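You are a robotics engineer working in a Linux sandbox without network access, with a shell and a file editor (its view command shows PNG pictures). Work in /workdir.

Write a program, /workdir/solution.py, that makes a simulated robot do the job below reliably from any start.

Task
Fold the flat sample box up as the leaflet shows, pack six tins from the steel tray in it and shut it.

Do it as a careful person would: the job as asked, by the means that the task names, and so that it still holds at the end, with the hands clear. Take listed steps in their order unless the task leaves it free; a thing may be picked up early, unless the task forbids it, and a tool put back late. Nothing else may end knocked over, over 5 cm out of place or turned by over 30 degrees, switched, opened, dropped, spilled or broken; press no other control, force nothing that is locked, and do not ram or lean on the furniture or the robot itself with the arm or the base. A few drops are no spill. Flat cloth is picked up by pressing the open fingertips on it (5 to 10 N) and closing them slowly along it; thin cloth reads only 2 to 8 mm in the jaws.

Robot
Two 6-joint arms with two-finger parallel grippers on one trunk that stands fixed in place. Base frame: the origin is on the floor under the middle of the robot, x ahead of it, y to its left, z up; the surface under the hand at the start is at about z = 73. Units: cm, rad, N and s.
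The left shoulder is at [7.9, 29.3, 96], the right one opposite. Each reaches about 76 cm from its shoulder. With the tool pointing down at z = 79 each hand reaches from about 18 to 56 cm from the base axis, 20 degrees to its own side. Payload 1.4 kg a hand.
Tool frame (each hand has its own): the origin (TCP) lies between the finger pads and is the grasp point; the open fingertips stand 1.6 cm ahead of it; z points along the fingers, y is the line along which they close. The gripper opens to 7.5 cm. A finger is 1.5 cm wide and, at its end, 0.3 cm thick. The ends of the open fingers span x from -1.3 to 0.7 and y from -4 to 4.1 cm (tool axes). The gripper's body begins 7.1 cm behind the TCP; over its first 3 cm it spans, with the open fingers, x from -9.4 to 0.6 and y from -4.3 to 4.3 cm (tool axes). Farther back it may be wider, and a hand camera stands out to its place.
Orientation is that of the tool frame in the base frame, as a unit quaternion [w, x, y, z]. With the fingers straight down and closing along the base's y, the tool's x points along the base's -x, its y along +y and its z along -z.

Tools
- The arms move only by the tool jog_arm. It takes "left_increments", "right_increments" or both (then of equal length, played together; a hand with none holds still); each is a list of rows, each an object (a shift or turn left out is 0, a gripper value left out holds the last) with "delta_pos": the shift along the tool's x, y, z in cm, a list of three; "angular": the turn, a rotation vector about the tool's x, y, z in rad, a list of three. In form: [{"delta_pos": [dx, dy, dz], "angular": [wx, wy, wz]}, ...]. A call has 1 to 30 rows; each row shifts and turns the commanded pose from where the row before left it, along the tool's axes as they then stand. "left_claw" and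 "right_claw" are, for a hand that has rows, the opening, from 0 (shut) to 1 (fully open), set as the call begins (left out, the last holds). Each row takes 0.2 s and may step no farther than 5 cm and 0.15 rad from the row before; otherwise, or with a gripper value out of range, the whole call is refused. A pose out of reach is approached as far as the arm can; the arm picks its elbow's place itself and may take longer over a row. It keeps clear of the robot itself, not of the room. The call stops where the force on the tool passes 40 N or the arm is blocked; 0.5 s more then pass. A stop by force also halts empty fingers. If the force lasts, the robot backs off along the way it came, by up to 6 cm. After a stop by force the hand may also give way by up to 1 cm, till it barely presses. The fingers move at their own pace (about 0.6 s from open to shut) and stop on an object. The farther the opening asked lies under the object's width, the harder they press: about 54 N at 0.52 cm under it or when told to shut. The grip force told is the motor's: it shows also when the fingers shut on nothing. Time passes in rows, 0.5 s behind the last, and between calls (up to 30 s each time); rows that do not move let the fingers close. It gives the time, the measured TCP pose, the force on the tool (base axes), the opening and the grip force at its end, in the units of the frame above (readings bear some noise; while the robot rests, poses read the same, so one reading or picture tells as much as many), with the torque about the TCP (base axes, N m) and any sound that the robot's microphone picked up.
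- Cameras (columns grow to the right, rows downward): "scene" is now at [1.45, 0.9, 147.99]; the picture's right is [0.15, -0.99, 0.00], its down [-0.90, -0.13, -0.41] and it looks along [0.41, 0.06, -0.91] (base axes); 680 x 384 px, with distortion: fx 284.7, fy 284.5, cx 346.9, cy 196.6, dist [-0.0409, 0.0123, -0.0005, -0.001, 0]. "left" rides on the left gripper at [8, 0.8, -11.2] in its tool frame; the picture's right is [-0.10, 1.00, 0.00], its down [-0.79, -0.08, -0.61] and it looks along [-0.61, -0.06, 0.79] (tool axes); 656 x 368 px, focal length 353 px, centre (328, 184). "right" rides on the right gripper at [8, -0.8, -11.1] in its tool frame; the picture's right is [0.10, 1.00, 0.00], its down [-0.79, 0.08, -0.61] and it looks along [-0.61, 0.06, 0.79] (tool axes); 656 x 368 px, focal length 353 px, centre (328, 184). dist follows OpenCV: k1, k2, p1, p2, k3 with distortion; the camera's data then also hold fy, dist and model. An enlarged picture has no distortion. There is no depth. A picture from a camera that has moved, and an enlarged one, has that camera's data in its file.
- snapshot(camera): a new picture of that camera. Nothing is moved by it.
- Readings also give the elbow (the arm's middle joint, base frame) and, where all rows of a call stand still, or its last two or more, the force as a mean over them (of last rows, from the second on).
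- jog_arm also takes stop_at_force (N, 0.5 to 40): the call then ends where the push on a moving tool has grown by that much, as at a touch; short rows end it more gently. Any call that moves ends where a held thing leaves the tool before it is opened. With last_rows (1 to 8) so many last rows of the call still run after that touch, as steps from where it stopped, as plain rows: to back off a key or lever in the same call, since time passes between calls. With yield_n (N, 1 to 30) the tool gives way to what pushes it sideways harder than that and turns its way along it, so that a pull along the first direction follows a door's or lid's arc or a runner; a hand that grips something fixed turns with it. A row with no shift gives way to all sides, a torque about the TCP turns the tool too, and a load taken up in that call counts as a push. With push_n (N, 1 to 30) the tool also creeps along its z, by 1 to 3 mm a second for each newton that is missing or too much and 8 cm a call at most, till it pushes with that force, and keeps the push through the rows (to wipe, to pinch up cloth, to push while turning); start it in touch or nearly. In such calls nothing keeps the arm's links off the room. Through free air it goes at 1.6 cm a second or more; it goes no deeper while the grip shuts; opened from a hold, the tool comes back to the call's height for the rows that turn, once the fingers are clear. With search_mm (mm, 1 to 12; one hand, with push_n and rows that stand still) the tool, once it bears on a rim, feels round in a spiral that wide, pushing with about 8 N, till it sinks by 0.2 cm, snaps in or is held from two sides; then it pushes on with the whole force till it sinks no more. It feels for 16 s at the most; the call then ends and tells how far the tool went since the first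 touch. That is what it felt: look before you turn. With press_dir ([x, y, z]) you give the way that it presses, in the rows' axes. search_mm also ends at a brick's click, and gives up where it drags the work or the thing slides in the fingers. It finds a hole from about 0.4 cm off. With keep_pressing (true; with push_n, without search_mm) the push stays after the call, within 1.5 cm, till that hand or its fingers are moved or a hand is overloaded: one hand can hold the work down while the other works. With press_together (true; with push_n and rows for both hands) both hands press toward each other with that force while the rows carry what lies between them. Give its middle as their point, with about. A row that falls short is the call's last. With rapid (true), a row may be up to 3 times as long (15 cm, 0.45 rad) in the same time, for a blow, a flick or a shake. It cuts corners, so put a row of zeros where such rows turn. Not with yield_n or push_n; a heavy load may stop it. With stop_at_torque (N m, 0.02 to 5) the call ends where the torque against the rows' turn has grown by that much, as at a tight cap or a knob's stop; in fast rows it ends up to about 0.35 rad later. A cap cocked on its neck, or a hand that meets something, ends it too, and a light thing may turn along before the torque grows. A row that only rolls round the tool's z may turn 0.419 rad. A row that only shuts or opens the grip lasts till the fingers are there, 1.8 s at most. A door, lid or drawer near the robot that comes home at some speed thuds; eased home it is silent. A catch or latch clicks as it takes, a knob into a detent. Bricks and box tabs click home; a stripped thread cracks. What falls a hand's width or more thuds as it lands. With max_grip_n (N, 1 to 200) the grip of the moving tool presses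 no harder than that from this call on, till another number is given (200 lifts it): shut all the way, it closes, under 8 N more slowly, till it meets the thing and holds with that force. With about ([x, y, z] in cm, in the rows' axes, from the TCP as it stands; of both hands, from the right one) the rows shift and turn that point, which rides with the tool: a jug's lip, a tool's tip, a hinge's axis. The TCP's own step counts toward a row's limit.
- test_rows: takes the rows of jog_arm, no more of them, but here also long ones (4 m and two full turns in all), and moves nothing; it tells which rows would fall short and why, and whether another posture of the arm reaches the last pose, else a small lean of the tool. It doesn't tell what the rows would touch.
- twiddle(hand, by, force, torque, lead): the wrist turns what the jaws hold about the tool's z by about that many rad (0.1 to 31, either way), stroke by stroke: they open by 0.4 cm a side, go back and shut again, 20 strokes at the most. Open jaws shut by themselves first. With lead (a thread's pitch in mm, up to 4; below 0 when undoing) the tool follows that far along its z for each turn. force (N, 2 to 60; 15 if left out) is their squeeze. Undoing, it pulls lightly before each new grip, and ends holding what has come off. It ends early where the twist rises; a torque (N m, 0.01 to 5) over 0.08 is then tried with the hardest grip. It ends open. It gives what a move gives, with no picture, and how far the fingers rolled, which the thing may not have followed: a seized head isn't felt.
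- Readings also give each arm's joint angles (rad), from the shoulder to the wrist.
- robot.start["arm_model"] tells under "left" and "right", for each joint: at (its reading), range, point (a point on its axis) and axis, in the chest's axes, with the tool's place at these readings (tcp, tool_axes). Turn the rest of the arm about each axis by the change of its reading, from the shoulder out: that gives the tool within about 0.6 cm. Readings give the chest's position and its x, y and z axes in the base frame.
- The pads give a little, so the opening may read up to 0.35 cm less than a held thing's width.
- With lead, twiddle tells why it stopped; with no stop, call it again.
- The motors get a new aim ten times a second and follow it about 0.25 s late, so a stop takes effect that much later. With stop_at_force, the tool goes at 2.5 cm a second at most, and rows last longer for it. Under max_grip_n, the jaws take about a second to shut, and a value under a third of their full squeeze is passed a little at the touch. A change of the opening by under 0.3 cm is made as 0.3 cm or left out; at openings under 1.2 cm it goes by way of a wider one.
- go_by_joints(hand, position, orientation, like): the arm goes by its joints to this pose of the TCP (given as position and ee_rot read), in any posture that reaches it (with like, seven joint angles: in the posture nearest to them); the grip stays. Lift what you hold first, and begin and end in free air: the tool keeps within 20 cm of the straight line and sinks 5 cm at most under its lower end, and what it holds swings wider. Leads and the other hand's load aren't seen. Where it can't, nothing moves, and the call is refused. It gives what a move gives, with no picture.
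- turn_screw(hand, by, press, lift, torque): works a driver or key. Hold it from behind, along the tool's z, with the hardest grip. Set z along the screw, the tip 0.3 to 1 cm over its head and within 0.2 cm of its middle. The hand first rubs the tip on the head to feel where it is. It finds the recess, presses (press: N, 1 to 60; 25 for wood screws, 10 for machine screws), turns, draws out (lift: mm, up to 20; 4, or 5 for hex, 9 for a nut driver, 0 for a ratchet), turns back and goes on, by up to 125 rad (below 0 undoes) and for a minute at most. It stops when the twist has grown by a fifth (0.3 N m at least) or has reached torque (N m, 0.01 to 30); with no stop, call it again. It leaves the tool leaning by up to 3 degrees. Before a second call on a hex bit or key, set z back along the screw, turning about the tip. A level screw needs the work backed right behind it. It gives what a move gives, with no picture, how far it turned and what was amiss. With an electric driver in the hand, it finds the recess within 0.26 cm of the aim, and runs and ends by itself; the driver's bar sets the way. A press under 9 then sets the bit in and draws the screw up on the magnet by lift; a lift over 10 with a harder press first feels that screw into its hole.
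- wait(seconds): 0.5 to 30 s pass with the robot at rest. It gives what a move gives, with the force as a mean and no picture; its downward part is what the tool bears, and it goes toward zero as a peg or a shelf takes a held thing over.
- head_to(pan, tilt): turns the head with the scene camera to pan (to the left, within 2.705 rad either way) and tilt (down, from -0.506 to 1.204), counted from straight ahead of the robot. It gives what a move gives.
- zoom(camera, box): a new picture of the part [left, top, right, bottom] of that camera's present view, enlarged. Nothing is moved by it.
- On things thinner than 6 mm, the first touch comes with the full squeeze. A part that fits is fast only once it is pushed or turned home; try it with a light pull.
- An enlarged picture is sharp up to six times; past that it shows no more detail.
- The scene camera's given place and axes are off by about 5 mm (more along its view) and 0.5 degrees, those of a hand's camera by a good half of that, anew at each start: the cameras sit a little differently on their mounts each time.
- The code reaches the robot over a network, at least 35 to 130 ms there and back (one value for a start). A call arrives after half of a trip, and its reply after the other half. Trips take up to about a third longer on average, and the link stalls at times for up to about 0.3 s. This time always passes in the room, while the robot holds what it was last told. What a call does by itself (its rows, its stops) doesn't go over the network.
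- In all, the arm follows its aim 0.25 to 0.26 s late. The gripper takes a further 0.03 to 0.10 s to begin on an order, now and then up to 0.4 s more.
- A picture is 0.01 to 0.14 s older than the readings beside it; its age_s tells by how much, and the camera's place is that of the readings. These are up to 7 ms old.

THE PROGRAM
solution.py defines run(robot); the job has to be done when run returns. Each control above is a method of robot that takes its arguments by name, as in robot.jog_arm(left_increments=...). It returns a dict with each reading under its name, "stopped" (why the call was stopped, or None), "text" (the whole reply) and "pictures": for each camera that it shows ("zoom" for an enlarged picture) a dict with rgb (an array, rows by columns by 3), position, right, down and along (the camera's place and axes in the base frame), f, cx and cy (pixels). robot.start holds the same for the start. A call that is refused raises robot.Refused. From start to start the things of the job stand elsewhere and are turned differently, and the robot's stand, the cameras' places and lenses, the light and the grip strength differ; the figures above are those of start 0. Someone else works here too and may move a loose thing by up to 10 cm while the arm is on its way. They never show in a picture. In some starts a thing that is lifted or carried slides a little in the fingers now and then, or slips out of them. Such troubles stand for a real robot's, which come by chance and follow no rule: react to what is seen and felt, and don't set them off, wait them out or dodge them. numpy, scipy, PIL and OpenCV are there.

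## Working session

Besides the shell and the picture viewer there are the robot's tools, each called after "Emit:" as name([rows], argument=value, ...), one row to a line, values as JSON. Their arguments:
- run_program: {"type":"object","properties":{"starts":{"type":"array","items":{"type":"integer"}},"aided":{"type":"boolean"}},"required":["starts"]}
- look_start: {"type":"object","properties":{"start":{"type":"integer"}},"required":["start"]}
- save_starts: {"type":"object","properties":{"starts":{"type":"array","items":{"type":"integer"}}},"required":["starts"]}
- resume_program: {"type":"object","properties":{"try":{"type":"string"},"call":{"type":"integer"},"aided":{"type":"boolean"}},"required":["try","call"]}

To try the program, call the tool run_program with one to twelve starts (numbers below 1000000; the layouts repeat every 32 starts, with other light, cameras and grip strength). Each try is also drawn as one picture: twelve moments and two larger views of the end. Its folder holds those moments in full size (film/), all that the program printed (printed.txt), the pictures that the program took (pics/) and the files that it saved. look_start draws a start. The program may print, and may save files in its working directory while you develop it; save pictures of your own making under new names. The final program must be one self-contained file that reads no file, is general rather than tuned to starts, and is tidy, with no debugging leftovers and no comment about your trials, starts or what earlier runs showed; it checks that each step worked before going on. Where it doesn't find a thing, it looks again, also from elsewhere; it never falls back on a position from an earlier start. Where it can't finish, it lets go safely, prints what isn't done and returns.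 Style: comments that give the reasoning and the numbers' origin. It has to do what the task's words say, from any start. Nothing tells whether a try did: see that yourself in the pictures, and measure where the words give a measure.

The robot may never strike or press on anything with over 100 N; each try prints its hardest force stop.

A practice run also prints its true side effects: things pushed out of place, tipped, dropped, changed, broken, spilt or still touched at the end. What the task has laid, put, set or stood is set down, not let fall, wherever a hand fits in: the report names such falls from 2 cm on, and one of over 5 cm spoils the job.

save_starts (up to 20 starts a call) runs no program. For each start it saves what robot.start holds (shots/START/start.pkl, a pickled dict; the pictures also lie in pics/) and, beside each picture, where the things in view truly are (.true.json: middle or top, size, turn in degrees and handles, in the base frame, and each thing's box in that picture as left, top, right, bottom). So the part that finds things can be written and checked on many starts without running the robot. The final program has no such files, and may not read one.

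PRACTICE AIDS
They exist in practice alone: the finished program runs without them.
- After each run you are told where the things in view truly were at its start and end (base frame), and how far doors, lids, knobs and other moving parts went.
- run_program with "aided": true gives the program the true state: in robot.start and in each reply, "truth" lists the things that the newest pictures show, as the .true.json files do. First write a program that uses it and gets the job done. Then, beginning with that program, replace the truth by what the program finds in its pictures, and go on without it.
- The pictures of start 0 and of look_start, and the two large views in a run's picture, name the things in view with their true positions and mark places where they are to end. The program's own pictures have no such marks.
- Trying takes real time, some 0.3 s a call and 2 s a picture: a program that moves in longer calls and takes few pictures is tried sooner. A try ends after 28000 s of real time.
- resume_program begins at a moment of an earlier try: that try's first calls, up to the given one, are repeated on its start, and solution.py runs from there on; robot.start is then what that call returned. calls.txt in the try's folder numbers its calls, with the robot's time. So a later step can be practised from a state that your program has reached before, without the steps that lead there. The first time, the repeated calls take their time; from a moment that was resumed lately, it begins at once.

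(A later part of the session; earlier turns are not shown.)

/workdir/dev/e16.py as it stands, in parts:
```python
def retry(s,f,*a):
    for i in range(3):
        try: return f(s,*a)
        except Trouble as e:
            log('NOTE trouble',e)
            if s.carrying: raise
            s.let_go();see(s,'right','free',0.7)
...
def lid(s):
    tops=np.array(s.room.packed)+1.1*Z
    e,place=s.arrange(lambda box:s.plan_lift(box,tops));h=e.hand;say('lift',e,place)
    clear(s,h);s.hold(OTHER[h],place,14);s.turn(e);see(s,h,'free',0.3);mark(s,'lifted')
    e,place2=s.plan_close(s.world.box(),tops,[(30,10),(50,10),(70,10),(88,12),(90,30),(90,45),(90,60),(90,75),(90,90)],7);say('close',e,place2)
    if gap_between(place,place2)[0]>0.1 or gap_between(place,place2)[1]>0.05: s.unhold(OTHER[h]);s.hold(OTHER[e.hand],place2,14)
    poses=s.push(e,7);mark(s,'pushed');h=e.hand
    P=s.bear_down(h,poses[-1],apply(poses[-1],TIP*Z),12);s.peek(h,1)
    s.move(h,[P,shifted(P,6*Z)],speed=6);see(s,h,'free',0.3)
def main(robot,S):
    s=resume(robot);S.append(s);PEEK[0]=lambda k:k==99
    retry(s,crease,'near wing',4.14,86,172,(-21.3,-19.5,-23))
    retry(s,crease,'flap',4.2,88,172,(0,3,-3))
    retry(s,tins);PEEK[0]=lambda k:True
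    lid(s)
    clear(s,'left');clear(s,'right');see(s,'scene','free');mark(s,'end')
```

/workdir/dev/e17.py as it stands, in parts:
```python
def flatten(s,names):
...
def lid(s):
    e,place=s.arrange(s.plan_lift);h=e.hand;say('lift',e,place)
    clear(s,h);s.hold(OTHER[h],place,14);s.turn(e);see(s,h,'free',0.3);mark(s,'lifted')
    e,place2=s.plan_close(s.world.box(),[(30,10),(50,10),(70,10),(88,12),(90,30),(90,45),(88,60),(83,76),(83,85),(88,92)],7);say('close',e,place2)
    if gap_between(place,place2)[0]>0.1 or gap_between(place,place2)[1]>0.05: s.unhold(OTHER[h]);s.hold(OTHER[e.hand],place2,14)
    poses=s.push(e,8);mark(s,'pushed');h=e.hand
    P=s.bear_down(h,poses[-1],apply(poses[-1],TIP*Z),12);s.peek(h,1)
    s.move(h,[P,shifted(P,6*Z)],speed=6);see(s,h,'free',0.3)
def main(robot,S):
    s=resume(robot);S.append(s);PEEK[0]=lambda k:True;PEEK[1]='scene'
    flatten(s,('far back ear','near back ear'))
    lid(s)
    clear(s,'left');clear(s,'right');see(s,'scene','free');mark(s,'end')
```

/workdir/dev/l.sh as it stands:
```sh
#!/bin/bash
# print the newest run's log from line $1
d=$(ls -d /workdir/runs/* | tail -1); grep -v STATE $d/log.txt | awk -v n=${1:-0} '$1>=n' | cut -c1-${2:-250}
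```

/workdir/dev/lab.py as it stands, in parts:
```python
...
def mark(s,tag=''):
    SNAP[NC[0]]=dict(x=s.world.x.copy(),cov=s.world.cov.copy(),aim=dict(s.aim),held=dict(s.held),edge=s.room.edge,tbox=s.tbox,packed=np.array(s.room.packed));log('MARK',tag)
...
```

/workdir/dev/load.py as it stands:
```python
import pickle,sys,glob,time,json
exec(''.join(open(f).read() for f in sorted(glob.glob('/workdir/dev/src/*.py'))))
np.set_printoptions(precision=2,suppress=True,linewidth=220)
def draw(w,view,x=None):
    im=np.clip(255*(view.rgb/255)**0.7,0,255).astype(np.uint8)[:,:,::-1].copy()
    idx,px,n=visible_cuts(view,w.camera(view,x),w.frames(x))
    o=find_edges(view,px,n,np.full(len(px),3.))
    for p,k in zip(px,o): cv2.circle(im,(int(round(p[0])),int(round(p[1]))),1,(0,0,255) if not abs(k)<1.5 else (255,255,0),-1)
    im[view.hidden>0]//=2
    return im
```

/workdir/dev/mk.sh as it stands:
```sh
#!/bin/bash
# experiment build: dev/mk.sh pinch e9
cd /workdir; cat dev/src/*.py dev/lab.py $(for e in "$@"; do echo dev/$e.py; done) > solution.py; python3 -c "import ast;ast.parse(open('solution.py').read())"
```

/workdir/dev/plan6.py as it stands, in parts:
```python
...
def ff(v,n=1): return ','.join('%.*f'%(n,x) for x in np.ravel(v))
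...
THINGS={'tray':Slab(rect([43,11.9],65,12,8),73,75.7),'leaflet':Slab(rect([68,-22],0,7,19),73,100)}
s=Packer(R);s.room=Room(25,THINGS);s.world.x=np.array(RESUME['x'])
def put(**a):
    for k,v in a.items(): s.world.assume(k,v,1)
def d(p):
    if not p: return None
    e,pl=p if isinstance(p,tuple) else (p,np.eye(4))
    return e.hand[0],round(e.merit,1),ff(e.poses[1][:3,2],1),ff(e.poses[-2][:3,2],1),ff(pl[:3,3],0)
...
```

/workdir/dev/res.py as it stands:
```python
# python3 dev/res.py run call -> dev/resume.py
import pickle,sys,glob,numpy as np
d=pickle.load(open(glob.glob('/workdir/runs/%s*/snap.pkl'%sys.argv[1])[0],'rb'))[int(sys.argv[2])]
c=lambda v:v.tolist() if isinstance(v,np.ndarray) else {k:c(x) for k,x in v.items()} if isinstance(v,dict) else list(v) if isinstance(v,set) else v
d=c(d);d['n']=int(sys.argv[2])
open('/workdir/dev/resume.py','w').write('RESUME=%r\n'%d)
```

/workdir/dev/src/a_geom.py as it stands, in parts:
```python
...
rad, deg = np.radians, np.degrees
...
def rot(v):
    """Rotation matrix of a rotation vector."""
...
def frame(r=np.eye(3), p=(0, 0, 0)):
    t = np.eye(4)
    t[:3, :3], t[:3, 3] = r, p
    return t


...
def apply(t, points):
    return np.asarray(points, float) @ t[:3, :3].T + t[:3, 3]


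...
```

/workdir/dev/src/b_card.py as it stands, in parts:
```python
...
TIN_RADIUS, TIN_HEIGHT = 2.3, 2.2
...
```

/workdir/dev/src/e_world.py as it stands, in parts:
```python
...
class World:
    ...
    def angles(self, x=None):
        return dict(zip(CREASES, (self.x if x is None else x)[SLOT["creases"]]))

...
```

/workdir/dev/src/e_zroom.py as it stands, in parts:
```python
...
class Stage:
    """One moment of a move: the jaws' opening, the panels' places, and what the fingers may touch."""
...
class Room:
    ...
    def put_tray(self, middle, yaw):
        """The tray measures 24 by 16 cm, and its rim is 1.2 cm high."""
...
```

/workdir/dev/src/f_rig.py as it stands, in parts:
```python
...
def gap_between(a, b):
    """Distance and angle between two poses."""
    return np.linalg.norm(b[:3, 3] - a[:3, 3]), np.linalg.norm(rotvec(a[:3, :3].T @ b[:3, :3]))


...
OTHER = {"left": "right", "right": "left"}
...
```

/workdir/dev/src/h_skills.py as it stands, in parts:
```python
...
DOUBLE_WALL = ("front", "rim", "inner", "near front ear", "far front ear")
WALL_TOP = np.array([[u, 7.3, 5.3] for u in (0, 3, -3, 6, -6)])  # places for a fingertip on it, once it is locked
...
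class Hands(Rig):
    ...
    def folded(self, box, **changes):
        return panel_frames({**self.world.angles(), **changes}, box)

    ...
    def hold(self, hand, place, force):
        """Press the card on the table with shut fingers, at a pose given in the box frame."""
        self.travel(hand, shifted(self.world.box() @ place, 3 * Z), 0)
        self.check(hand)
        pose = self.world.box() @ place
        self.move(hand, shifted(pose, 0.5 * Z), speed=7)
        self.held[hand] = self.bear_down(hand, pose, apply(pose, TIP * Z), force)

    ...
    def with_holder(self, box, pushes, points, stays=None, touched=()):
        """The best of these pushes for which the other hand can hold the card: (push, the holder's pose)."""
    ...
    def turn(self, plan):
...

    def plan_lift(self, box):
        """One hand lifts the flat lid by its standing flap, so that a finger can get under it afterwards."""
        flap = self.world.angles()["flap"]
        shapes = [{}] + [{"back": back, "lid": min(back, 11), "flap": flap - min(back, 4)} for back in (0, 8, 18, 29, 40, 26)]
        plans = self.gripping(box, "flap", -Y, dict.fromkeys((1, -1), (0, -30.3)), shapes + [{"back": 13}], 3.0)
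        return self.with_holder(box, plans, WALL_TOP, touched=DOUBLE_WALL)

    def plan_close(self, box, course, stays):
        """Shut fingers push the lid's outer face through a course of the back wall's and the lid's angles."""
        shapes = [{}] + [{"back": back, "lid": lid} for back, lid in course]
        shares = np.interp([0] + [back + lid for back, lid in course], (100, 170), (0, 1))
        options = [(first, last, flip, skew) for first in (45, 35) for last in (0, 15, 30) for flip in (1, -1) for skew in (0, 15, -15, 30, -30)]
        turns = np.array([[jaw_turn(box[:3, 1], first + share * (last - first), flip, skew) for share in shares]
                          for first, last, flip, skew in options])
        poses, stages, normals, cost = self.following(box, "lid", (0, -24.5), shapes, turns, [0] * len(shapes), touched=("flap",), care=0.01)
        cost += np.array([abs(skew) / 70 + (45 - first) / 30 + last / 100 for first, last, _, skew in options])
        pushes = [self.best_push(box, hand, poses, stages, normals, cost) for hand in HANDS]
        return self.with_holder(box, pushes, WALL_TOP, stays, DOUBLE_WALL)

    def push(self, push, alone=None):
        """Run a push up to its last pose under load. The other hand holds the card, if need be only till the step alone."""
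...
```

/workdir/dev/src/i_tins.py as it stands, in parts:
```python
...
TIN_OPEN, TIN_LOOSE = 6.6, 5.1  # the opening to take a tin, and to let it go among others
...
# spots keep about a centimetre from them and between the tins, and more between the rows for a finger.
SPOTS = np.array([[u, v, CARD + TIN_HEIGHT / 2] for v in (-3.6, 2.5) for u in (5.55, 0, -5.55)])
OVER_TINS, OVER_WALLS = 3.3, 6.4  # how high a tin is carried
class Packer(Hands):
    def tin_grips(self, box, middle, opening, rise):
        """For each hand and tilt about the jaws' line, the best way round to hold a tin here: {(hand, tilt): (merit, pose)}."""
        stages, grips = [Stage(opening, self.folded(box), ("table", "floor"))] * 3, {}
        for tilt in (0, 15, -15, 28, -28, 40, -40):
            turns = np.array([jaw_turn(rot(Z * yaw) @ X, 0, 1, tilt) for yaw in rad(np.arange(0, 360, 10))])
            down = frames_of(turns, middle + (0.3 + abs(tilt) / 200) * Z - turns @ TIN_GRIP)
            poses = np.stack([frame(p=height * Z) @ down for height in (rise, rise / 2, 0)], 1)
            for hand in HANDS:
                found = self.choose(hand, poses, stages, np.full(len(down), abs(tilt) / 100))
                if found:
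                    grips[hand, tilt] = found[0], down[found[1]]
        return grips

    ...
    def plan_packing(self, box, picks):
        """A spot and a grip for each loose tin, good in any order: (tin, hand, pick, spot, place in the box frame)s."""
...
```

Emit:
resume_program(try="044_start10", call=650, aided=true)

```text
start 10: the program crashed; ended at 998 s after 99 calls; force stops 0; side effects: none; picture: runs/045_start10/film.png
truly, at the start (base frame, cm): flat sample box middle [38.3, -23.4, 73.1], turned -177.0 degrees; tin middle [41.4, 8.4, 74.5], turned 61.0 degrees; flat sample box inside top [38.3, -23.5, 73.3], turned -177.0 degrees; tin middle [51.5, 12.2, 74.5], turned 38.0 degrees; tin middle [37.7, 18.5, 74.5], turned 130.0 degrees; tin middle [48.3, 5.3, 74.5], turned 15.0 degrees; tin middle [44.6, 15.3, 74.5], turned 84.0 degrees; tin middle [34.5, 11.6, 74.5], turned 107.0 degrees; flat sample box front wall middle [37.8, -13.3, 73.1], turned to -0.0 degrees (shut 90.0, open 0.0); flat sample box wall top middle [37.7, -10.5, 73.1], turned to -0.0 degrees (shut 90.0, open 0.0); flat sample box inner wall middle [37.5, -7.7, 73.1], turned to -0.0 degrees (shut 90.0, open 0.0); flat sample box right front ear middle [25.7, -13.8, 73.1], turned to -0.0 degrees (shut 90.0, open 0.0); flat sample box right side middle [26.2, -24.0, 73.1], turned to 0.0 degrees (shut 90.0, open 0.0); flat sample box left front ear middle [49.9, -12.5, 73.1], turned to -0.0 degrees (shut 90.0, open 0.0); flat sample box left side middle [50.4, -22.8, 73.1], turned to 0.0 degrees (shut 90.0, open 0.0); flat sample box back wall middle [38.8, -33.5, 73.1], turned to -0.0 degrees (shut 90.0, open 0.0)
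truly, at the end (base frame, cm): flat sample box middle [39.1, -23.9, 73.1], turned -178.0 degrees; tin middle [41.4, 8.4, 74.5], turned 61.0 degrees; flat sample box inside top [39.1, -24.1, 73.3], turned -178.0 degrees; tin middle [51.5, 12.2, 74.5], turned 38.0 degrees; tin middle [37.7, 18.5, 74.5], turned 130.0 degrees; tin middle [48.3, 5.3, 74.5], turned 15.0 degrees; tin middle [44.6, 15.3, 74.5], turned 84.0 degrees; tin middle [34.5, 11.6, 74.5], turned 107.0 degrees; flat sample box wall top middle [38.8, -16.6, 78.0], turned to 90.7 degrees (shut 90.0, open 0.0); flat sample box inner wall middle [38.8, -16.9, 75.6], turned to 88.5 degrees (shut 90.0, open 0.0); flat sample box front wall middle [38.8, -16.2, 75.6], turned to 89.4 degrees (shut 90.0, open 0.0); flat sample box right front ear middle [32.1, -16.9, 75.6], turned to 89.6 degrees (shut 90.0, open 0.0); flat sample box right side middle [29.5, -24.3, 75.6], turned to 89.2 degrees (shut 90.0, open 0.0); flat sample box right back ear middle [32.5, -31.2, 75.6], turned to 96.2 degrees (shut 90.0, open 0.0); flat sample box left side middle [48.8, -23.5, 75.6], turned to 89.3 degrees (shut 90.0, open 0.0); flat sample box left back ear middle [46.4, -30.9, 75.6], turned to 89.8 degrees (shut 90.0, open 0.0)
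truly, parts that move: flat sample box front wall turns from 90 (shut) to 0 (open) degrees: -0 at the start, -0 to 90.5 on the way, 89.4 at the end; flat sample box wall top turns from 90 (shut) to 0 (open) degrees: -0 at the start, -0 to 90.7 on the way, 90.7 at the end; flat sample box inner wall turns from 90 (shut) to 0 (open) degrees: -0 at the start, -0 to 92.9 on the way, 88.5 at the end; flat sample box right front ear turns from 90 (shut) to 0 (open) degrees: -0 at the start, -0 to 89.7 on the way, 89.6 at the end; flat sample box right side turns from 90 (shut) to 0 (open) degrees: 0 at the start, 0 to 89.2 on the way, 89.2 at the end; flat sample box left front ear turns from 90 (shut) to 0 (open) degrees: -0 at the start, -0 to 90.8 on the way, 89.6 at the end; flat sample box left side turns from 90 (shut) to 0 (open) degrees: 0 at the start, 0 to 89.3 on the way, 89.3 at the end; flat sample box back wall turns from 90 (shut) to 0 (open) degrees: -0 at the start, -0.4 to 15.9 on the way, 0 at the end
Traceback (most recent call last):
  File "solution.py", line 1700, in run
    try: main(robot,S)
         ~~~~^^^^^^^^^
  File "solution.py", line 1762, in main
    lid(s)
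    ~~~^^^
  File "solution.py", line 1757, in lid
    P=s.bear_down(h,poses[-1],apply(poses[-1],TIP*Z),12);s.peek(h,1)
  File "solution.py", line 951, in bear_down
    raise Trouble("nothing to press on")
<run_path>.Trouble: nothing to press on
```

```bash
cd /workdir; dev/l.sh 650 230 | sed "s/ front ear/F/g;s/ back ear/B/g;s/'//g;s/: /=/g;s/, / /g;s/front=[0-9.]* rim=[0-9.]* inner=[0-9.]*//" | grep -v LOOK | cut -c1-200
```

```text
650 PLAN farB right 0.9 0.00,0.34,-0.94 -1.00,-0.00,-0.00 0.00,0.34,-0.94 hold -3.6,7.5,6.9 0.22,-0.45,-0.87
651 l tip -3.3,7.0,8.7 z 0.22,-0.45,-0.87 e 0.0,0.3,0.2 F -1,1,2 M 0.06,0.01,-0.02 w 0.0 37
653 l tip -3.4,7.0,6.1 z 0.22,-0.45,-0.87 e -0.1,0.2,0.2 F 2,-3,1 M 0.09,-0.03,-0.10 w 0.0 37
654 l tip -3.4,6.9,5.5 z 0.22,-0.45,-0.86 e -0.1,0.2,0.2 F -1,-1,3 M 0.05,0.03,-0.03 w 0.0 38
655 l tip -3.3,6.8,5.4 z 0.22,-0.46,-0.86 e 0.0,-0.0,0.5 F -1,1,4 M 0.12,-0.01,-0.01 w 0.0 38
656 l tip -3.2,6.4,5.2 z 0.22,-0.47,-0.85 e 0.1,-0.3,0.8 F -3,6,7 M 0.16,-0.05,0.01 w 0.0 37
657 l tip -3.4,6.8,4.9 z 0.21,-0.46,-0.86 e 1.3,-3.7,3.6 F 0,-1,15 M 0.12,-0.12,0.02 w 0.0 38
658 r tip 6.4,-11.1,8.9 z -0.00,0.34,-0.94 e -0.3,0.1,-0.0 F -8,3,-0 M -0.00,-0.03,-0.01 w 3.58 0
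660 r tip 6.5,-9.9,3.7 z -0.00,0.34,-0.94 e -0.2,0.1,0.1 F 4,-2,-0 M -0.05,0.08,-0.02 w 0.0 0
661 r tip 6.0,-8.1,3.4 z 0.07,0.33,-0.94 e -0.4,-0.1,-0.2 F 0,0,-1 M -0.04,-0.01,0.05 w 0.0 0
662 PEEK 39.4,-26.4,3.0 {farB=90.1 rim=86.4 nearF=89.6 inner=92.8 front=89.4 far=89.0 near=89.0 farF=89.6 far wing=94.2 nearB=81.8}
663 r tip 6.3,-6.4,3.7 z 0.18,0.29,-0.94 e -0.3,-0.0,-0.1 F 4,-3,-2 M 0.06,0.01,0.06 w 0.0 0
664 PEEK 39.4,-26.4,3.0 {farB=113.0 rim=86.4 nearF=89.6 inner=92.8 front=89.4 far=89.0 near=89.0 farF=89.6 nearB=81.8 far wing=94.2}
665 r tip 6.7,-5.3,3.7 z 0.27,0.21,-0.94 e -0.5,-0.1,-0.0 F -3,1,0 M -0.06,-0.03,0.02 w 0.0 0
666 PEEK 39.4,-26.4,3.0 {farB=130.4 rim=86.4 nearF=89.6 inner=92.8 front=89.4 far=89.0 near=89.0 farF=89.6 nearB=81.8 far wing=94.2}
667 r tip 7.7,-4.2,3.6 z 0.32,0.12,-0.94 e -0.6,0.0,-0.1 F 4,-3,-2 M 0.01,0.05,0.05 w 0.0 0
668 PEEK 39.4,-26.4,3.0 {farB=150.6 rim=86.4 nearF=89.6 far=89.0 inner=92.8 front=89.4 near=89.0 farF=89.6 nearB=81.8 far wing=94.2}
669 r tip 9.0,-3.6,3.4 z 0.34,0.00,-0.94 e -0.6,0.2,-0.2 F 4,-2,-2 M 0.01,0.03,0.05 w 0.0 0
670 PEEK 39.4,-26.4,3.0 {farB=171.8 rim=86.4 far=89.0 nearF=89.6 inner=92.8 front=89.4 near=89.0 farF=89.6 nearB=81.8 far wing=94.2}
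671 r tip 6.1,-8.7,8.6 z -0.00,0.34,-0.94 e -0.4,0.1,-0.0 F 0,-1,-3 M 0.04,-0.07,-0.03 w 0.0 0
672 PLAN nearB right 0.8 0.00,0.34,-0.94 -1.00,0.00,-0.00 0.00,0.34,-0.94 hold 3.1,8.2,6.7 -0.04,-0.67,-0.74
673 l tip -3.3,7.2,7.7 z 0.22,-0.45,-0.87 e 0.2,0.1,-0.2 F -0,-0,-4 M -0.05,-0.06,-0.00 w 0.0 37
674 l tip 3.2,7.2,8.6 z -0.04,-0.67,-0.74 e 0.1,0.0,0.1 F -7,4,1 M 0.05,-0.01,0.06 w 0.0 37
676 l tip 3.0,7.2,6.2 z -0.05,-0.67,-0.74 e -0.1,0.1,0.2 F 0,-0,3 M 0.02,0.09,0.02 w 0.0 38
677 l tip 2.9,7.3,5.3 z -0.05,-0.67,-0.74 e -0.1,0.2,0.2 F -1,0,3 M 0.07,0.03,-0.01 w 0.0 38
678 l tip 2.8,7.0,5.2 z -0.06,-0.68,-0.73 e -0.2,-0.1,0.7 F -2,4,5 M 0.02,0.02,-0.02 w 0.0 38
679 l tip 2.8,6.6,5.1 z -0.07,-0.70,-0.71 e -0.2,-0.4,1.3 F -4,7,8 M 0.09,0.00,-0.03 w 0.0 38
680 l tip 2.8,7.1,4.7 z -0.06,-0.67,-0.74 e 0.1,-2.7,3.7 F 1,-2,14 M -0.09,0.06,-0.04 w 0.0 38
681 r tip -6.7,-10.7,8.9 z -0.00,0.35,-0.94 e -0.3,-0.0,0.1 F -1,1,-1 M 0.01,0.04,-0.08 w 0.0 0
683 r tip -6.7,-9.7,3.8 z -0.00,0.34,-0.94 e -0.3,-0.1,0.2 F -1,-1,3 M -0.02,0.02,0.03 w 0.0 0
684 r tip -6.1,-7.4,3.4 z -0.08,0.33,-0.94 e -0.2,-0.1,0.1 F -4,2,-0 M 0.02,-0.02,-0.07 w 0.0 0
685 PEEK 39.4,-26.7,3.0 {nearB=101.6 rim=86.3 front=89.4 inner=92.9 near=89.0 nearF=89.6 far=89.1 near wing=92.7}
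686 r tip -6.2,-6.2,3.6 z -0.18,0.28,-0.94 e -0.0,-0.1,0.1 F -3,1,1 M -0.03,-0.10,-0.05 w 0.0 0
687 PEEK 39.4,-26.7,3.0 {nearB=117.8 rim=86.3 front=89.4 inner=92.9 near=89.0 nearF=89.6 far=89.1 farB=90.0}
688 r tip -7.0,-5.0,3.5 z -0.27,0.21,-0.94 e -0.1,-0.0,-0.0 F 1,-0,-1 M 0.03,0.01,-0.05 w 0.0 0
689 PEEK 39.4,-26.7,3.0 {nearB=142.4 rim=86.3 front=89.4 inner=92.9 near=89.0 nearF=89.6 far=89.1 farB=90.0}
690 r tip -7.7,-4.3,3.5 z -0.32,0.11,-0.94 e -0.0,-0.0,-0.1 F 6,-0,-4 M 0.05,0.05,-0.05 w 0.0 0
691 PEEK 39.4,-26.7,3.0 {nearB=160.0 rim=86.3 front=89.4 inner=92.9 near=89.0 nearF=89.6 far=89.1 farB=90.0}
692 r tip -8.4,-3.9,3.4 z -0.32,-0.00,-0.95 e 0.6,-0.1,-0.1 F 5,0,-1 M 0.03,0.04,-0.03 w 0.0 0
693 r tip -8.5,-3.9,3.4 z -0.32,-0.00,-0.95 e 1.1,-0.1,-0.2 F 0,-2,1 M -0.04,-0.08,-0.06 w 0.0 0
694 PEEK 39.4,-26.7,3.0 {nearB=172.0 rim=86.3 near=89.0 front=89.4 inner=92.9 nearF=89.6 far=89.0 farB=90.0}
695 r tip -6.8,-8.9,8.5 z -0.00,0.34,-0.94 e -0.3,-0.0,-0.1 F -1,0,-3 M -0.01,-0.03,0.01 w 0.0 0
697 l tip 2.9,7.6,7.6 z -0.04,-0.67,-0.74 e -0.1,0.0,-0.1 F 9,-9,-3 M -0.04,0.06,-0.08 w 0.0 37
697 MARK flattened
697 PLAN lift right 0.5 0.00,-0.09,-1.00 -1.00,0.00,0.00 0.00,-0.32,-0.95 hold -3.2,7.1,7.0 -0.01,-0.26,-0.97
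698 r tip -8.0,-19.0,24.4 z 0.00,0.01,-1.00 e -0.2,0.0,-0.0 F -1,2,-2 M -0.02,-0.05,-0.06 w 0.0 0
699 l tip -3.3,6.8,8.7 z -0.02,-0.26,-0.96 e 0.0,0.1,0.2 F 5,-6,0 M -0.01,0.06,-0.05 w 0.0 38
701 l tip -3.3,6.9,6.2 z -0.02,-0.26,-0.97 e -0.0,0.2,0.2 F -6,11,1 M -0.02,0.04,-0.02 w 0.0 37
702 l tip -3.4,6.7,5.4 z -0.02,-0.27,-0.96 e -0.1,0.0,0.2 F 6,-8,3 M 0.11,0.01,-0.04 w 0.0 37
703 l tip -3.3,6.5,5.0 z -0.02,-0.27,-0.96 e -0.1,-0.2,0.5 F 3,-3,5 M 0.08,-0.02,-0.02 w 0.0 38
704 l tip -3.3,6.3,4.8 z -0.02,-0.28,-0.96 e -0.0,-0.3,0.8 F -3,5,6 M 0.18,-0.06,-0.03 w 0.0 38
705 l tip -3.1,6.7,4.4 z -0.01,-0.26,-0.96 e 0.3,-2.5,2.4 F 2,-5,13 M 0.21,-0.04,0.01 w 0.0 37
706 r tip -0.2,-26.1,6.4 z 0.00,-0.08,-1.00 e -0.2,0.1,0.2 F -2,1,2 M 0.05,0.01,-0.08 w 3.01 0
708 r tip -0.2,-26.6,2.1 z 0.00,-0.09,-1.00 e -0.2,0.1,0.1 F -5,4,1 M 0.05,-0.03,-0.05 w 3.01 0
709 r tip -0.2,-26.8,2.1 z -0.00,-0.09,-1.00 e -0.1,-0.1,0.1 F -5,3,1 M -0.04,-0.19,0.06 w 0.22 31
710 PEEK 39.4,-26.7,3.0 {flap=94.8 rim=86.5 inner=92.7 front=89.4 nearF=89.6 near=89.0 near wing=92.7 far wing=94.2 nearB=96.4 far=89.0}
711 r tip -0.2,-19.6,16.2 z 0.00,-0.81,-0.59 e -0.1,-0.6,0.6 F 1,-4,1 M -0.02,0.20,-0.18 w 0.22 31
712 PEEK 39.4,-26.6,3.0 {flap=94.7 rim=86.5 inner=92.6 front=89.4 nearF=89.6 lid=26.1 near=89.0 near wing=92.7 far wing=94.2 nearB=96.4 far=89.0 back=15.9}
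713 r tip -0.4,-25.9,6.4 z -0.00,-0.32,-0.95 e -0.3,-0.1,0.1 F -8,4,0 M -0.04,-0.34,0.06 w 0.22 32
714 r tip -0.4,-26.0,6.4 z -0.00,-0.32,-0.95 e -0.4,-0.2,0.1 F 1,-1,-0 M -0.00,-0.04,-0.01 w 2.02 0
715 r tip -0.4,-24.4,10.0 z -0.00,-0.31,-0.95 e -0.3,0.1,-0.2 F -1,-1,-2 M -0.05,-0.05,0.05 w 2.02 0
716 MARK lifted
716 PLAN close right -2.2 0.50,0.61,-0.61 -0.87,0.35,-0.35 0.50,0.00,-0.87 hold -3.2,7.1,7.0 -0.02,-0.26,-0.97
717 r tip -2.1,-28.3,5.1 z 0.49,0.61,-0.62 e -0.3,-0.0,0.1 F -3,7,1 M -0.03,0.02,0.03 w 0.0 1
719 r tip 0.1,-27.6,0.7 z 0.51,0.58,-0.64 e 0.1,-1.4,-0.1 F -1,-8,6 M -0.04,0.05,0.03 w 0.0 0
720 r tip -0.4,-20.9,9.3 z 0.48,0.64,-0.60 e -0.2,-0.3,-0.2 F 2,-5,-1 M -0.06,-0.01,0.03 w 0.0 1
721 PEEK 39.1,-23.9,2.0 {rim=90.7 inner=88.5 front=89.4 nearF=89.6 flap=96.5 near=89.2 lid=7.1 near wing=92.7 far wing=94.2 nearB=96.2 far=89.2 farB=89.8}
722 r tip 0.0,-17.0,14.2 z 0.50,0.62,-0.61 e -0.2,-0.1,-0.1 F 4,-5,-1 M -0.00,-0.03,-0.02 w 0.0 1
723 PEEK 39.1,-23.9,2.0 {rim=90.7 inner=88.5 front=89.4 nearF=89.6 near=89.2 flap=96.2 nearB=96.2 lid=7.1 far=89.2 near wing=92.7 far wing=94.2 farB=89.8}
724 r tip -0.0,-11.9,16.4 z 0.50,0.62,-0.61 e -0.2,-0.1,-0.2 F 2,-4,-1 M -0.03,0.02,0.00 w 0.0 1
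725 PEEK 39.1,-23.9,2.0 {rim=90.7 inner=88.5 front=89.4 nearF=89.6 near=89.2 nearB=96.2 far=89.2 farB=89.8 lid=7.1 near wing=92.7 flap=96.2}
726 r tip -0.0,-6.2,17.2 z 0.50,0.62,-0.61 e -0.2,0.0,0.1 F 4,-3,-1 M 0.05,0.02,0.03 w 0.0 0
727 PEEK 39.1,-23.9,2.0 {rim=90.7 inner=88.5 front=89.4 nearF=89.6 near=89.2 nearB=96.2 far=89.2 farB=89.8 lid=7.1 near wing=92.7 far wing=94.2}
728 r tip 0.0,-2.2,15.8 z 0.51,0.46,-0.73 e -0.2,-0.0,0.1 F 5,-3,0 M 0.07,0.01,0.04 w 0.0 0
729 PEEK 39.1,-23.9,2.0 {rim=90.7 inner=88.5 front=89.4 nearF=89.6 near=89.2 nearB=96.2 far=89.2 farB=89.8 lid=7.1 near wing=92.7 far wing=94.2}
730 r tip -0.3,0.3,13.8 z 0.50,0.33,-0.80 e -0.5,-0.1,0.0 F 4,-1,-0 M -0.01,0.05,0.08 w 0.0 0
731 PEEK 39.1,-23.9,2.0 {rim=90.7 inner=88.5 front=89.4 nearF=89.6 near=89.2 nearB=96.2 far=89.3 farB=89.8 lid=7.1 near wing=92.7 far wing=94.2}
732 l tip -3.2,6.1,7.3 z -0.01,-0.26,-0.97 e 0.0,0.2,-0.3 F -1,2,-2 M -0.03,-0.08,0.02 w 0.0 37
733 l tip -5.4,64.6,24.4 z -0.00,-0.01,-1.00 e 0.3,0.0,0.0 F 3,-0,2 M -0.08,-0.07,0.04 w 0.0 36
734 r tip 0.3,2.1,12.2 z 0.51,0.21,-0.83 e -0.2,-0.1,0.2 F 2,-0,2 M -0.02,0.09,0.00 w 0.0 1
735 PEEK 39.1,-23.9,2.0 {rim=90.7 inner=88.5 front=89.4 nearB=96.2 near=89.2 farB=89.8 far=89.3 nearF=89.6}
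736 r tip -0.2,2.6,9.7 z 0.49,0.10,-0.86 e -0.3,-0.1,0.1 F 1,-0,2 M 0.05,0.10,0.09 w 0.0 1
737 PEEK 39.1,-23.9,2.0 {rim=90.7 inner=88.5 front=89.4 near=89.2 nearB=96.2 nearF=89.6 far=89.3 farB=89.8}
738 r tip -0.1,3.3,8.1 z 0.50,0.02,-0.86 e -0.3,-0.1,0.2 F -0,-0,3 M 0.02,0.09,0.07 w 0.0 1
739 PEEK 39.1,-23.9,2.0 {rim=90.7 inner=88.5 front=89.4 nearF=89.6 near=89.2 nearB=96.2 far=89.3 farB=89.8}
740 r tip -0.0,4.2,5.6 z 0.50,0.01,-0.87 e -0.4,-0.0,0.2 F 0,-1,3 M -0.01,0.05,0.02 w 0.0 1
741 PEEK 39.1,-23.9,2.0 {rim=90.7 inner=88.5 front=89.4 nearF=89.6 near=89.2 nearB=96.2 far=89.3 farB=89.8}
741 MARK pushed
742 r tip -0.5,4.1,5.4 z 0.49,0.01,-0.87 e -0.4,-0.0,-0.0 F 3,0,-1 M 0.00,0.05,0.06 w 0.0 1
743 r tip -0.3,4.1,5.5 z 0.50,0.01,-0.87 e -0.3,0.0,0.2 F -0,-1,2 M -0.03,0.07,0.07 w 0.0 0
744 r tip -0.3,4.2,5.2 z 0.50,0.01,-0.87 e -0.4,0.0,0.2 F 1,-1,3 M -0.03,0.11,0.03 w 0.0 1
745 r tip -0.4,4.2,5.0 z 0.50,0.01,-0.87 e -0.3,0.0,0.2 F -1,-1,3 M 0.03,0.07,0.07 w 0.0 1
746 r tip -0.3,4.2,4.8 z 0.50,0.01,-0.87 e -0.2,0.0,0.1 F 1,-1,3 M -0.02,0.04,0.05 w 0.0 1
747 r tip -0.3,4.1,4.6 z 0.50,0.01,-0.87 e -0.3,-0.1,0.1 F -1,-0,3 M -0.01,0.10,0.00 w 0.0 0
748 r tip -0.3,4.2,4.4 z 0.50,0.01,-0.87 e -0.3,0.0,0.1 F -1,-1,3 M -0.03,0.08,0.02 w 0.0 0
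749 r tip -0.3,4.2,4.2 z 0.50,0.01,-0.87 e -0.2,0.0,0.1 F 0,-0,2 M -0.01,0.10,0.07 w 0.0 1
```

```bash
cd /workdir; python3 - <<'E'
p='dev/src/h_skills.py';t=open(p).read()
t=t.replace('''    def plan_lift(self, box):''','''    def tin_tops(self):
        """Places to hold the packed box while its back rises: a hand on the front wall would let it tip."""
        return np.array(self.room.packed) + TIN_HEIGHT / 2 * Z

    def plan_lift(self, box):''').replace("return self.with_holder(box, plans, WALL_TOP, touched=DOUBLE_WALL)","return self.with_holder(box, plans, self.tin_tops())")
t=t.replace("return self.with_holder(box, pushes, WALL_TOP, stays, DOUBLE_WALL)","return self.with_holder(box, pushes, self.tin_tops(), stays)")
open(p,'w').write(t)
E
python3 dev/res.py 045 697
cat > dev/plan9.py <<'E'
from plan6 import *
s.room.packed=list(SPOTS)
for x,y,yaw in ((39.4,-26.7,3),(40,-22.5,6),(42,-20,10)):
    B=frame(rot(Z*rad(yaw)),[x,y,73]);print(x,y,yaw)
    put(back=0,lid=0);print('lift',d(s.plan_lift(B)))
    for st in (5,6,7):
      put(back=14,lid=1);print('close',st,d(s.plan_close(B,[(30,10),(50,10),(70,10),(88,12),(90,30),(90,45),(88,60),(83,76),(83,85),(88,92)],st)));put(back=0,lid=0)
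E
python3 dev/plan9.py
```

```text
39.4 -26.7 3
lift ('r', np.float64(0.4), '-0.0,-0.1,-1.0', '0.0,-0.3,-0.9', '-1,3,4')
close 5 ('r', np.float64(0.2), '0.5,0.6,-0.6', '0.5,0.0,-0.9', '-1,3,4')
close 6 ('r', np.float64(0.2), '0.5,0.6,-0.6', '0.5,0.0,-0.9', '0,3,4')
close 7 ('r', np.float64(0.2), '0.5,0.6,-0.6', '0.5,0.0,-0.9', '0,3,4')
40 -22.5 6
lift ('r', np.float64(0.4), '-0.0,-0.1,-1.0', '0.0,-0.3,-0.9', '-1,3,4')
close 5 ('r', np.float64(0.2), '0.5,0.6,-0.6', '0.5,0.0,-0.9', '0,3,4')
close 6 ('r', np.float64(0.2), '0.5,0.6,-0.6', '0.5,0.0,-0.9', '0,3,4')
close 7 ('r', np.float64(0.2), '0.5,0.6,-0.6', '0.5,0.0,-0.9', '0,3,4')
42 -20 10
lift ('r', np.float64(0.4), '0.0,-0.1,-1.0', '-0.0,-0.3,-0.9', '-1,3,4')
close 5 ('r', np.float64(0.2), '0.5,0.6,-0.6', '0.5,0.0,-0.9', '-0,3,4')
close 6 ('r', np.float64(0.2), '0.5,0.6,-0.6', '0.5,0.0,-0.9', '-0,3,4')
close 7 ('r', np.float64(0.2), '0.5,0.6,-0.6', '0.5,0.0,-0.9', '0,3,4')
```

```bash
cd /workdir; python3 - <<'E'
p='dev/e17.py';t=open(p).read()
t=t.replace("s.hold(OTHER[h],place,14);s.turn(e)","s.hold(OTHER[h],place,20);s.turn(e)").replace("s.hold(OTHER[e.hand],place2,14)","s.hold(OTHER[e.hand],place2,20)")
t=t.replace("    flatten(s,('far back ear','near back ear'))\n","    retry(s,tins)\n").replace("poses=s.push(e,8)","poses=s.push(e,7)")
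t=t.replace("    e,place2=s.plan_close","    assert s.world.angles()['back']+s.world.angles()['lid']>10\n    e,place2=s.plan_close")
t=t.replace("if gap_between(place,place2)[0]>0.1 or gap_between(place,place2)[1]>0.05: s.unhold","if gap_between(place,place2)[0]>0.1 or gap_between(place,place2)[1]>0.05: mark(s,'rehold');s.unhold")
open(p,'w').write(t)
E
dev/mk.sh resume e10 e16 e17
```

```text
(no output)
```

Emit:
resume_program(try="045_start10", call=697, aided=true)

```text
start 10: the program crashed; ended at 1034 s after 8 calls; force stops 0; side effects: none; picture: runs/046_start10/film.png
truly, at the start (base frame, cm): flat sample box middle [38.3, -23.4, 73.1], turned -177.0 degrees; tin middle [41.4, 8.4, 74.5], turned 61.0 degrees; flat sample box inside top [38.3, -23.5, 73.3], turned -177.0 degrees; tin middle [51.5, 12.2, 74.5], turned 38.0 degrees; tin middle [37.7, 18.5, 74.5], turned 130.0 degrees; tin middle [48.3, 5.3, 74.5], turned 15.0 degrees; tin middle [44.6, 15.3, 74.5], turned 84.0 degrees; tin middle [34.5, 11.6, 74.5], turned 107.0 degrees; flat sample box front wall middle [37.8, -13.3, 73.1], turned to -0.0 degrees (shut 90.0, open 0.0); flat sample box wall top middle [37.7, -10.5, 73.1], turned to -0.0 degrees (shut 90.0, open 0.0); flat sample box inner wall middle [37.5, -7.7, 73.1], turned to -0.0 degrees (shut 90.0, open 0.0); flat sample box right front ear middle [25.7, -13.8, 73.1], turned to -0.0 degrees (shut 90.0, open 0.0); flat sample box right side middle [26.2, -24.0, 73.1], turned to 0.0 degrees (shut 90.0, open 0.0); flat sample box left front ear middle [49.9, -12.5, 73.1], turned to -0.0 degrees (shut 90.0, open 0.0); flat sample box left side middle [50.4, -22.8, 73.1], turned to 0.0 degrees (shut 90.0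, open 0.0); flat sample box back wall middle [38.8, -33.5, 73.1], turned to -0.0 degrees (shut 90.0, open 0.0)
truly, at the end (base frame, cm): flat sample box middle [39.4, -26.7, 73.2], turned -177.0 degrees; tin middle [41.4, 8.4, 74.5], turned 61.0 degrees; flat sample box inside top [39.4, -26.9, 73.3], turned -177.0 degrees; tin middle [51.5, 12.2, 74.5], turned 38.0 degrees; tin middle [37.7, 18.5, 74.5], turned 130.0 degrees; tin middle [48.3, 5.3, 74.5], turned 15.0 degrees; tin middle [44.6, 15.3, 74.5], turned 84.0 degrees; tin middle [34.5, 11.6, 74.5], turned 107.0 degrees; flat sample box right lid wing middle [31.3, -47.2, 75.0], turned to 92.7 degrees (shut 90.0, open 0.0); flat sample box right back ear middle [32.8, -34.1, 75.6], turned to 96.4 degrees (shut 90.0, open 0.0); flat sample box lid flap middle [40.8, -53.3, 75.2], turned to 96.0 degrees (shut 90.0, open 0.0); flat sample box lid middle [40.4, -46.4, 73.2], turned to 0.0 degrees (shut 90.0, open 0.0); flat sample box back wall middle [39.9, -36.8, 73.2], turned to -0.0 degrees (shut 90.0, open 0.0); flat sample box left lid wing middle [49.5, -46.2, 75.0], turned to 94.2 degrees (shut 90.0, open 0.0); flat sample box left back ear middle [46.7, -33.7, 75.6], turned to 90.0 degrees (shut 90.0, open 0.0); flat sample box right side middle [29.7, -27.2, 75.6], turned to 89.0 degrees (shut 90.0, open 0.0)
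truly, parts that move: flat sample box front wall turns from 90 (shut) to 0 (open) degrees: -0 at the start, -0 to 90.5 on the way, 89.4 at the end; flat sample box wall top turns from 90 (shut) to 0 (open) degrees: -0 at the start, -0 to 86.5 on the way, 86.3 at the end; flat sample box inner wall turns from 90 (shut) to 0 (open) degrees: -0 at the start, -0 to -0 on the way, -0 at the end; flat sample box right front ear turns from 90 (shut) to 0 (open) degrees: -0 at the start, -0 to -0 on the way, -0 at the end; flat sample box right side turns from 90 (shut) to 0 (open) degrees: 0 at the start, 0 to 89.1 on the way, 89 at the end; flat sample box left front ear turns from 90 (shut) to 0 (open) degrees: -0 at the start, -0 to -0 on the way, -0 at the end; flat sample box left side turns from 90 (shut) to 0 (open) degrees: 0 at the start, 0 to 89.1 on the way, 89 at the end; flat sample box back wall turns from 90 (shut) to 0 (open) degrees: -0 at the start, -0.4 to -0 on the way, -0 at the end
Traceback (most recent call last):
  File "solution.py", line 1704, in run
    try: main(robot,S)
         ~~~~^^^^^^^^^
  File "solution.py", line 1800, in main
    lid(s)
    ~~~^^^
  File "solution.py", line 1789, in lid
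    e,place=s.arrange(s.plan_lift);h=e.hand;say('lift',e,place)
            ~~~~~~~~~^^^^^^^^^^^^^
  File "solution.py", line 1511, in arrange
    plan = planner(box)
  File "solution.py", line 1416, in plan_lift
    return self.with_holder(box, plans, self.tin_tops())
                                        ~~~~~~~~~~~~~^^
  File "solution.py", line 1409, in tin_tops
    return np.array(self.room.packed) + TIN_HEIGHT / 2 * Z
           ~~~~~~~~~~~~~~~~~~~~~~~~~~~^~~~~~~~~~~~~~~~~~~~
ValueError: operands could not be broadcast together with shapes (0,) (3,)
```

```bash
cd /workdir; dev/l.sh 772 230 | sed "s/ front ear/F/g;s/ back ear/B/g;s/'//g;s/: /=/g;s/, / /g;s/\(front\|rim\|inner\|nearF\|farF\|near\|far\)=[0-9.]* \?//g" | grep -v "LOOK check" | cut -c1-170
```

```text
(no output)
```

```bash
cd /workdir; dev/l.sh 690 260 | cut -c1-260 | head -20; ls runs/046_start10/pics
```

```text
698 l tip -5.2,65.1,24.1 z 0.00,-0.00,-1.00 e 0.3,0.2,-0.3 F 4,1,2 M -0.02,-0.01,0.07 w 0.0 37
699 r tip -7.9,-19.0,24.3 z -0.00,0.01,-1.00 e -0.1,0.1,-0.1 F 0,0,-2 M -0.01,-0.02,-0.03 w 0.0 0
700 LOOK free True 110/124 box 38.8,-26.5,0.0,0.0,-0.0,3.0 true 39.4,-26.7,3.0 {'front': (90, None), 'rim': (87, None), 'inner': (92, None), 'flap': (96, 96.0), 'far': (89, None), 'far front ear': (90, None), 'far back ear': (90, 90.0), 'far wing': (94, 94.2),
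700 NOTE tins [('34.0,12.1', 0.99), ('51.3,12.9', 0.99), ('44.2,16.0', 0.96), ('48.0,5.7', 0.96), ('41.0,8.9', 0.96), ('37.1,19.0', 0.89)]
700 NOTE trouble the hands can't reach the box for this
701 LOOK free True 73/88 box 38.1,-26.7,-0.0,0.0,0.0,3.1 true 39.4,-26.7,3.0 {'front': (90, None), 'rim': (87, None), 'inner': (92, None), 'flap': (96, 96.0), 'far': (89, None), 'far front ear': (90, None), 'far back ear': (90, 90.0), 'far wing': (94, 94.2), '
702 LOOK free True 110/124 box 38.7,-26.6,-0.0,0.0,0.0,3.1 true 39.4,-26.7,3.0 {'front': (90, None), 'rim': (87, None), 'inner': (92, None), 'flap': (96, 96.0), 'far': (89, None), 'far front ear': (90, None), 'far back ear': (90, 90.0), 'far wing': (94, 94.2),
702 NOTE tins [('51.3,12.9', 0.99), ('34.0,12.1', 0.99), ('48.0,5.7', 0.96), ('44.2,16.0', 0.95), ('41.0,8.8', 0.94), ('37.1,19.0', 0.9)]
702 NOTE trouble the hands can't reach the box for this
703 LOOK free True 89/114 box 38.8,-26.5,-0.0,0.0,0.0,3.0 true 39.4,-26.7,3.0 {'front': (90, None), 'rim': (87, None), 'inner': (92, None), 'flap': (96, 96.0), 'far': (89, None), 'far front ear': (90, None), 'far back ear': (90, 90.0), 'far wing': (94, 94.2), 
704 LOOK free True 111/124 box 38.8,-26.5,-0.0,0.0,0.0,3.0 true 39.4,-26.7,3.0 {'front': (90, None), 'rim': (87, None), 'inner': (92, None), 'flap': (96, 96.0), 'far': (89, None), 'far front ear': (90, None), 'far back ear': (90, 90.0), 'far wing': (94, 94.2),
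704 NOTE tins [('51.2,12.9', 0.99), ('34.0,12.1', 0.99), ('48.0,5.7', 0.96), ('44.2,16.0', 0.96), ('41.0,8.9', 0.94), ('37.1,19.0', 0.87)]
704 NOTE trouble the hands can't reach the box for this
705 LOOK free True 94/122 box 38.9,-26.5,-0.0,0.0,0.0,3.1 true 39.4,-26.7,3.0 {'front': (90, None), 'rim': (87, None), 'inner': (92, None), 'flap': (96, 96.0), 'far': (89, None), 'far front ear': (90, None), 'far back ear': (89, 90.0), 'far wing': (95, 94.2), 
767_scene.json
767_scene.png
768_right.json
768_right.png
769_scene.json
769_scene.png
770_right.json
770_right.png
771_scene.json
771_scene.png
772_right.json
772_right.png
```

```bash
cd /workdir; cat > dev/plan8.py <<'E'
from plan6 import *
s.room.things={'leaflet':THINGS['leaflet']};s.room.put_tray([43,11.9],rad(-25))
s.room.loose=[np.array([x,y,74.5]) for x,y in ((34.0,12.1),(51.3,12.9),(44.2,16.0),(48.0,5.7),(41.0,8.9),(37.1,19.0))]
for x,y,yaw in ((38.8,-26.5,3),(40,-22.5,6)):
  B=frame(rot(Z*rad(yaw)),[x,y,73])
  picks=[s.tin_grips(B,m,TIN_OPEN,5) for m in s.room.loose]
  print([sorted(k for k in p) for p in picks])
  for k,spot in enumerate(SPOTS):
    s.room.packed=list(np.delete(SPOTS,k,0));g=s.tin_grips(B,apply(B,spot),TIN_LOOSE,OVER_WALLS);print(spot,{k:(round(v[0],2),ff(v[1][:3,0],1)) for k,v in g.items()})
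  s.room.packed=[];t=time.time();print(bool(s.plan_packing(B,picks)),time.time()-t)
E
python3 dev/plan8.py | cut -c1-420
```

```text
[[('left', -40), ('left', -28), ('left', -15), ('left', 0), ('left', 15), ('left', 28), ('right', -40), ('right', -28), ('right', -15), ('right', 0), ('right', 15), ('right', 28)], [('left', -40), ('left', -28), ('left', -15), ('left', 0), ('left', 15), ('left', 28), ('right', -40)], [('left', -40), ('left', -28), ('left', -15), ('left', 0), ('left', 15), ('left', 28), ('right', -40), ('right', -28)], [('left', -40),
[ 5.55 -3.6   1.4 ] {}
[ 0.  -3.6  1.4] {('right', 0): (np.float64(0.06), '-0.9,-0.3,0.0'), ('right', -15): (np.float64(0.12), '-1.0,0.0,-0.3'), ('right', -28): (np.float64(-0.02), '-0.9,-0.2,-0.5'), ('right', -40): (np.float64(-0.18), '-0.8,-0.1,-0.6')}
[-5.55 -3.6   1.4 ] {}
[5.55 2.5  1.4 ] {('right', -28): (np.float64(-0.32), '-0.9,-0.2,-0.5')}
[0.  2.5 1.4] {('right', 0): (np.float64(0.03), '-1.0,0.2,0.0'), ('right', -15): (np.float64(-0.13), '-1.0,-0.2,-0.3'), ('right', -28): (np.float64(-0.25), '-0.9,-0.2,-0.5'), ('right', -40): (np.float64(-0.55), '-0.8,-0.1,-0.6')}
[-5.55  2.5   1.4 ] {('right', 0): (np.float64(0.0), '-1.0,0.2,0.0'), ('right', -15): (np.float64(-0.14), '-1.0,-0.2,-0.3')}
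False 0.10216474533081055
[[('left', -40), ('left', -28), ('left', -15), ('left', 0), ('left', 15), ('left', 28), ('right', -40), ('right', -28), ('right', -15), ('right', 0), ('right', 15), ('right', 28)], [('left', -40), ('left', -28), ('left', -15), ('left', 0), ('left', 15), ('left', 28), ('right', -40)], [('left', -40), ('left', -28), ('left', -15), ('left', 0), ('left', 15), ('left', 28), ('right', -40), ('right', -28)], [('left', -40),
[ 5.55 -3.6   1.4 ] {}
[ 0.  -3.6  1.4] {('right', 0): (np.float64(0.15), '-0.9,-0.3,0.0'), ('right', -15): (np.float64(0.16), '-1.0,-0.2,-0.3'), ('right', -28): (np.float64(0.0), '-0.9,-0.2,-0.5'), ('right', -40): (np.float64(-0.38), '-0.8,-0.1,-0.6')}
[-5.55 -3.6   1.4 ] {}
[5.55 2.5  1.4 ] {('right', -28): (np.float64(-0.31), '-0.8,-0.3,-0.5')}
[0.  2.5 1.4] {('right', 0): (np.float64(0.06), '-1.0,0.2,0.0'), ('right', -15): (np.float64(-0.16), '-1.0,-0.2,-0.3'), ('right', -28): (np.float64(-0.32), '-0.8,-0.3,-0.5'), ('right', -40): (np.float64(-0.53), '-0.7,-0.3,-0.6')}
[-5.55  2.5   1.4 ] {('right', 0): (np.float64(0.04), '-1.0,0.2,0.0'), ('right', 15): (np.float64(-0.12), '-1.0,0.0,0.3'), ('right', -15): (np.float64(-0.17), '-1.0,-0.2,-0.3'), ('right', -28): (np.float64(-0.4), '-0.8,-0.3,-0.5')}
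False 0.10110306739807129
```

```bash
cd /workdir; python3 - <<'E'
p='dev/src/i_tins.py';t=open(p).read()
t=t.replace("for v in (-3.6, 2.5)","for v in (-3.3, 2.6)").replace('''        stages, grips = [Stage(opening, self.folded(box), ("table", "floor"))] * 3, {}''','''        stages, grips = [Stage(opening, self.folded(box), ("table", "floor", "near back ear", "far back ear"))] * 3, {}''')
open(p,'w').write(t)
E
python3 dev/plan8.py | cut -c1-420 | grep -v "^\[\["
```

```text
[ 5.55 -3.3   1.4 ] {('right', -28): (np.float64(-0.13), '-0.8,-0.4,-0.5')}
[ 0.  -3.3  1.4] {('right', 0): (np.float64(0.17), '-1.0,0.0,0.0'), ('right', -15): (np.float64(-0.06), '-1.0,0.0,-0.3'), ('right', -28): (np.float64(-0.14), '-0.8,-0.4,-0.5'), ('right', -40): (np.float64(-0.3), '-0.8,-0.1,-0.6')}
[-5.55 -3.3   1.4 ] {('right', 0): (np.float64(0.14), '-1.0,0.0,0.0'), ('right', 15): (np.float64(0.02), '-1.0,0.0,0.3'), ('right', -15): (np.float64(-0.07), '-1.0,0.0,-0.3')}
[5.55 2.6  1.4 ] {('right', -28): (np.float64(-0.35), '-0.9,-0.2,-0.5')}
[0.  2.6 1.4] {('right', 0): (np.float64(-0.06), '-1.0,0.2,0.0'), ('right', -15): (np.float64(-0.22), '-1.0,-0.2,-0.3'), ('right', -28): (np.float64(-0.36), '-0.9,-0.2,-0.5')}
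[-5.55  2.6   1.4 ] {('right', 0): (np.float64(-0.08), '-1.0,0.2,0.0'), ('right', -15): (np.float64(-0.24), '-1.0,-0.2,-0.3')}
True 0.6652243137359619
[ 5.55 -3.3   1.4 ] {('right', -28): (np.float64(-0.16), '-0.8,-0.4,-0.5'), ('right', -40): (np.float64(-0.53), '-0.6,-0.5,-0.6')}
[ 0.  -3.3  1.4] {('right', 0): (np.float64(0.16), '-1.0,-0.2,0.0'), ('right', -15): (np.float64(0.01), '-0.8,0.5,-0.3'), ('right', -28): (np.float64(-0.19), '-0.9,-0.2,-0.5'), ('right', -40): (np.float64(-0.32), '-0.8,-0.1,-0.6')}
[-5.55 -3.3   1.4 ] {('right', 0): (np.float64(0.15), '-1.0,-0.2,0.0'), ('right', 15): (np.float64(-0.01), '-1.0,-0.2,0.3'), ('right', -15): (np.float64(-0.05), '-1.0,-0.2,-0.3'), ('right', -28): (np.float64(-0.24), '-0.9,-0.2,-0.5')}
[5.55 2.6  1.4 ] {('right', -28): (np.float64(-0.42), '-0.7,-0.6,-0.5')}
[0.  2.6 1.4] {('right', 0): (np.float64(-0.06), '-1.0,0.2,0.0'), ('right', -15): (np.float64(-0.25), '-1.0,-0.2,-0.3'), ('right', -28): (np.float64(-0.44), '-0.7,-0.6,-0.5')}
[-5.55  2.6   1.4 ] {('right', 0): (np.float64(-0.08), '-1.0,0.2,0.0'), ('right', 15): (np.float64(-0.14), '-1.0,0.0,0.3'), ('right', -15): (np.float64(-0.26), '-1.0,-0.2,-0.3')}
True 0.6941766738891602
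```

```bash
cd /workdir; dev/mk.sh resume e10 e16 e17
```

```text
(no output)
```

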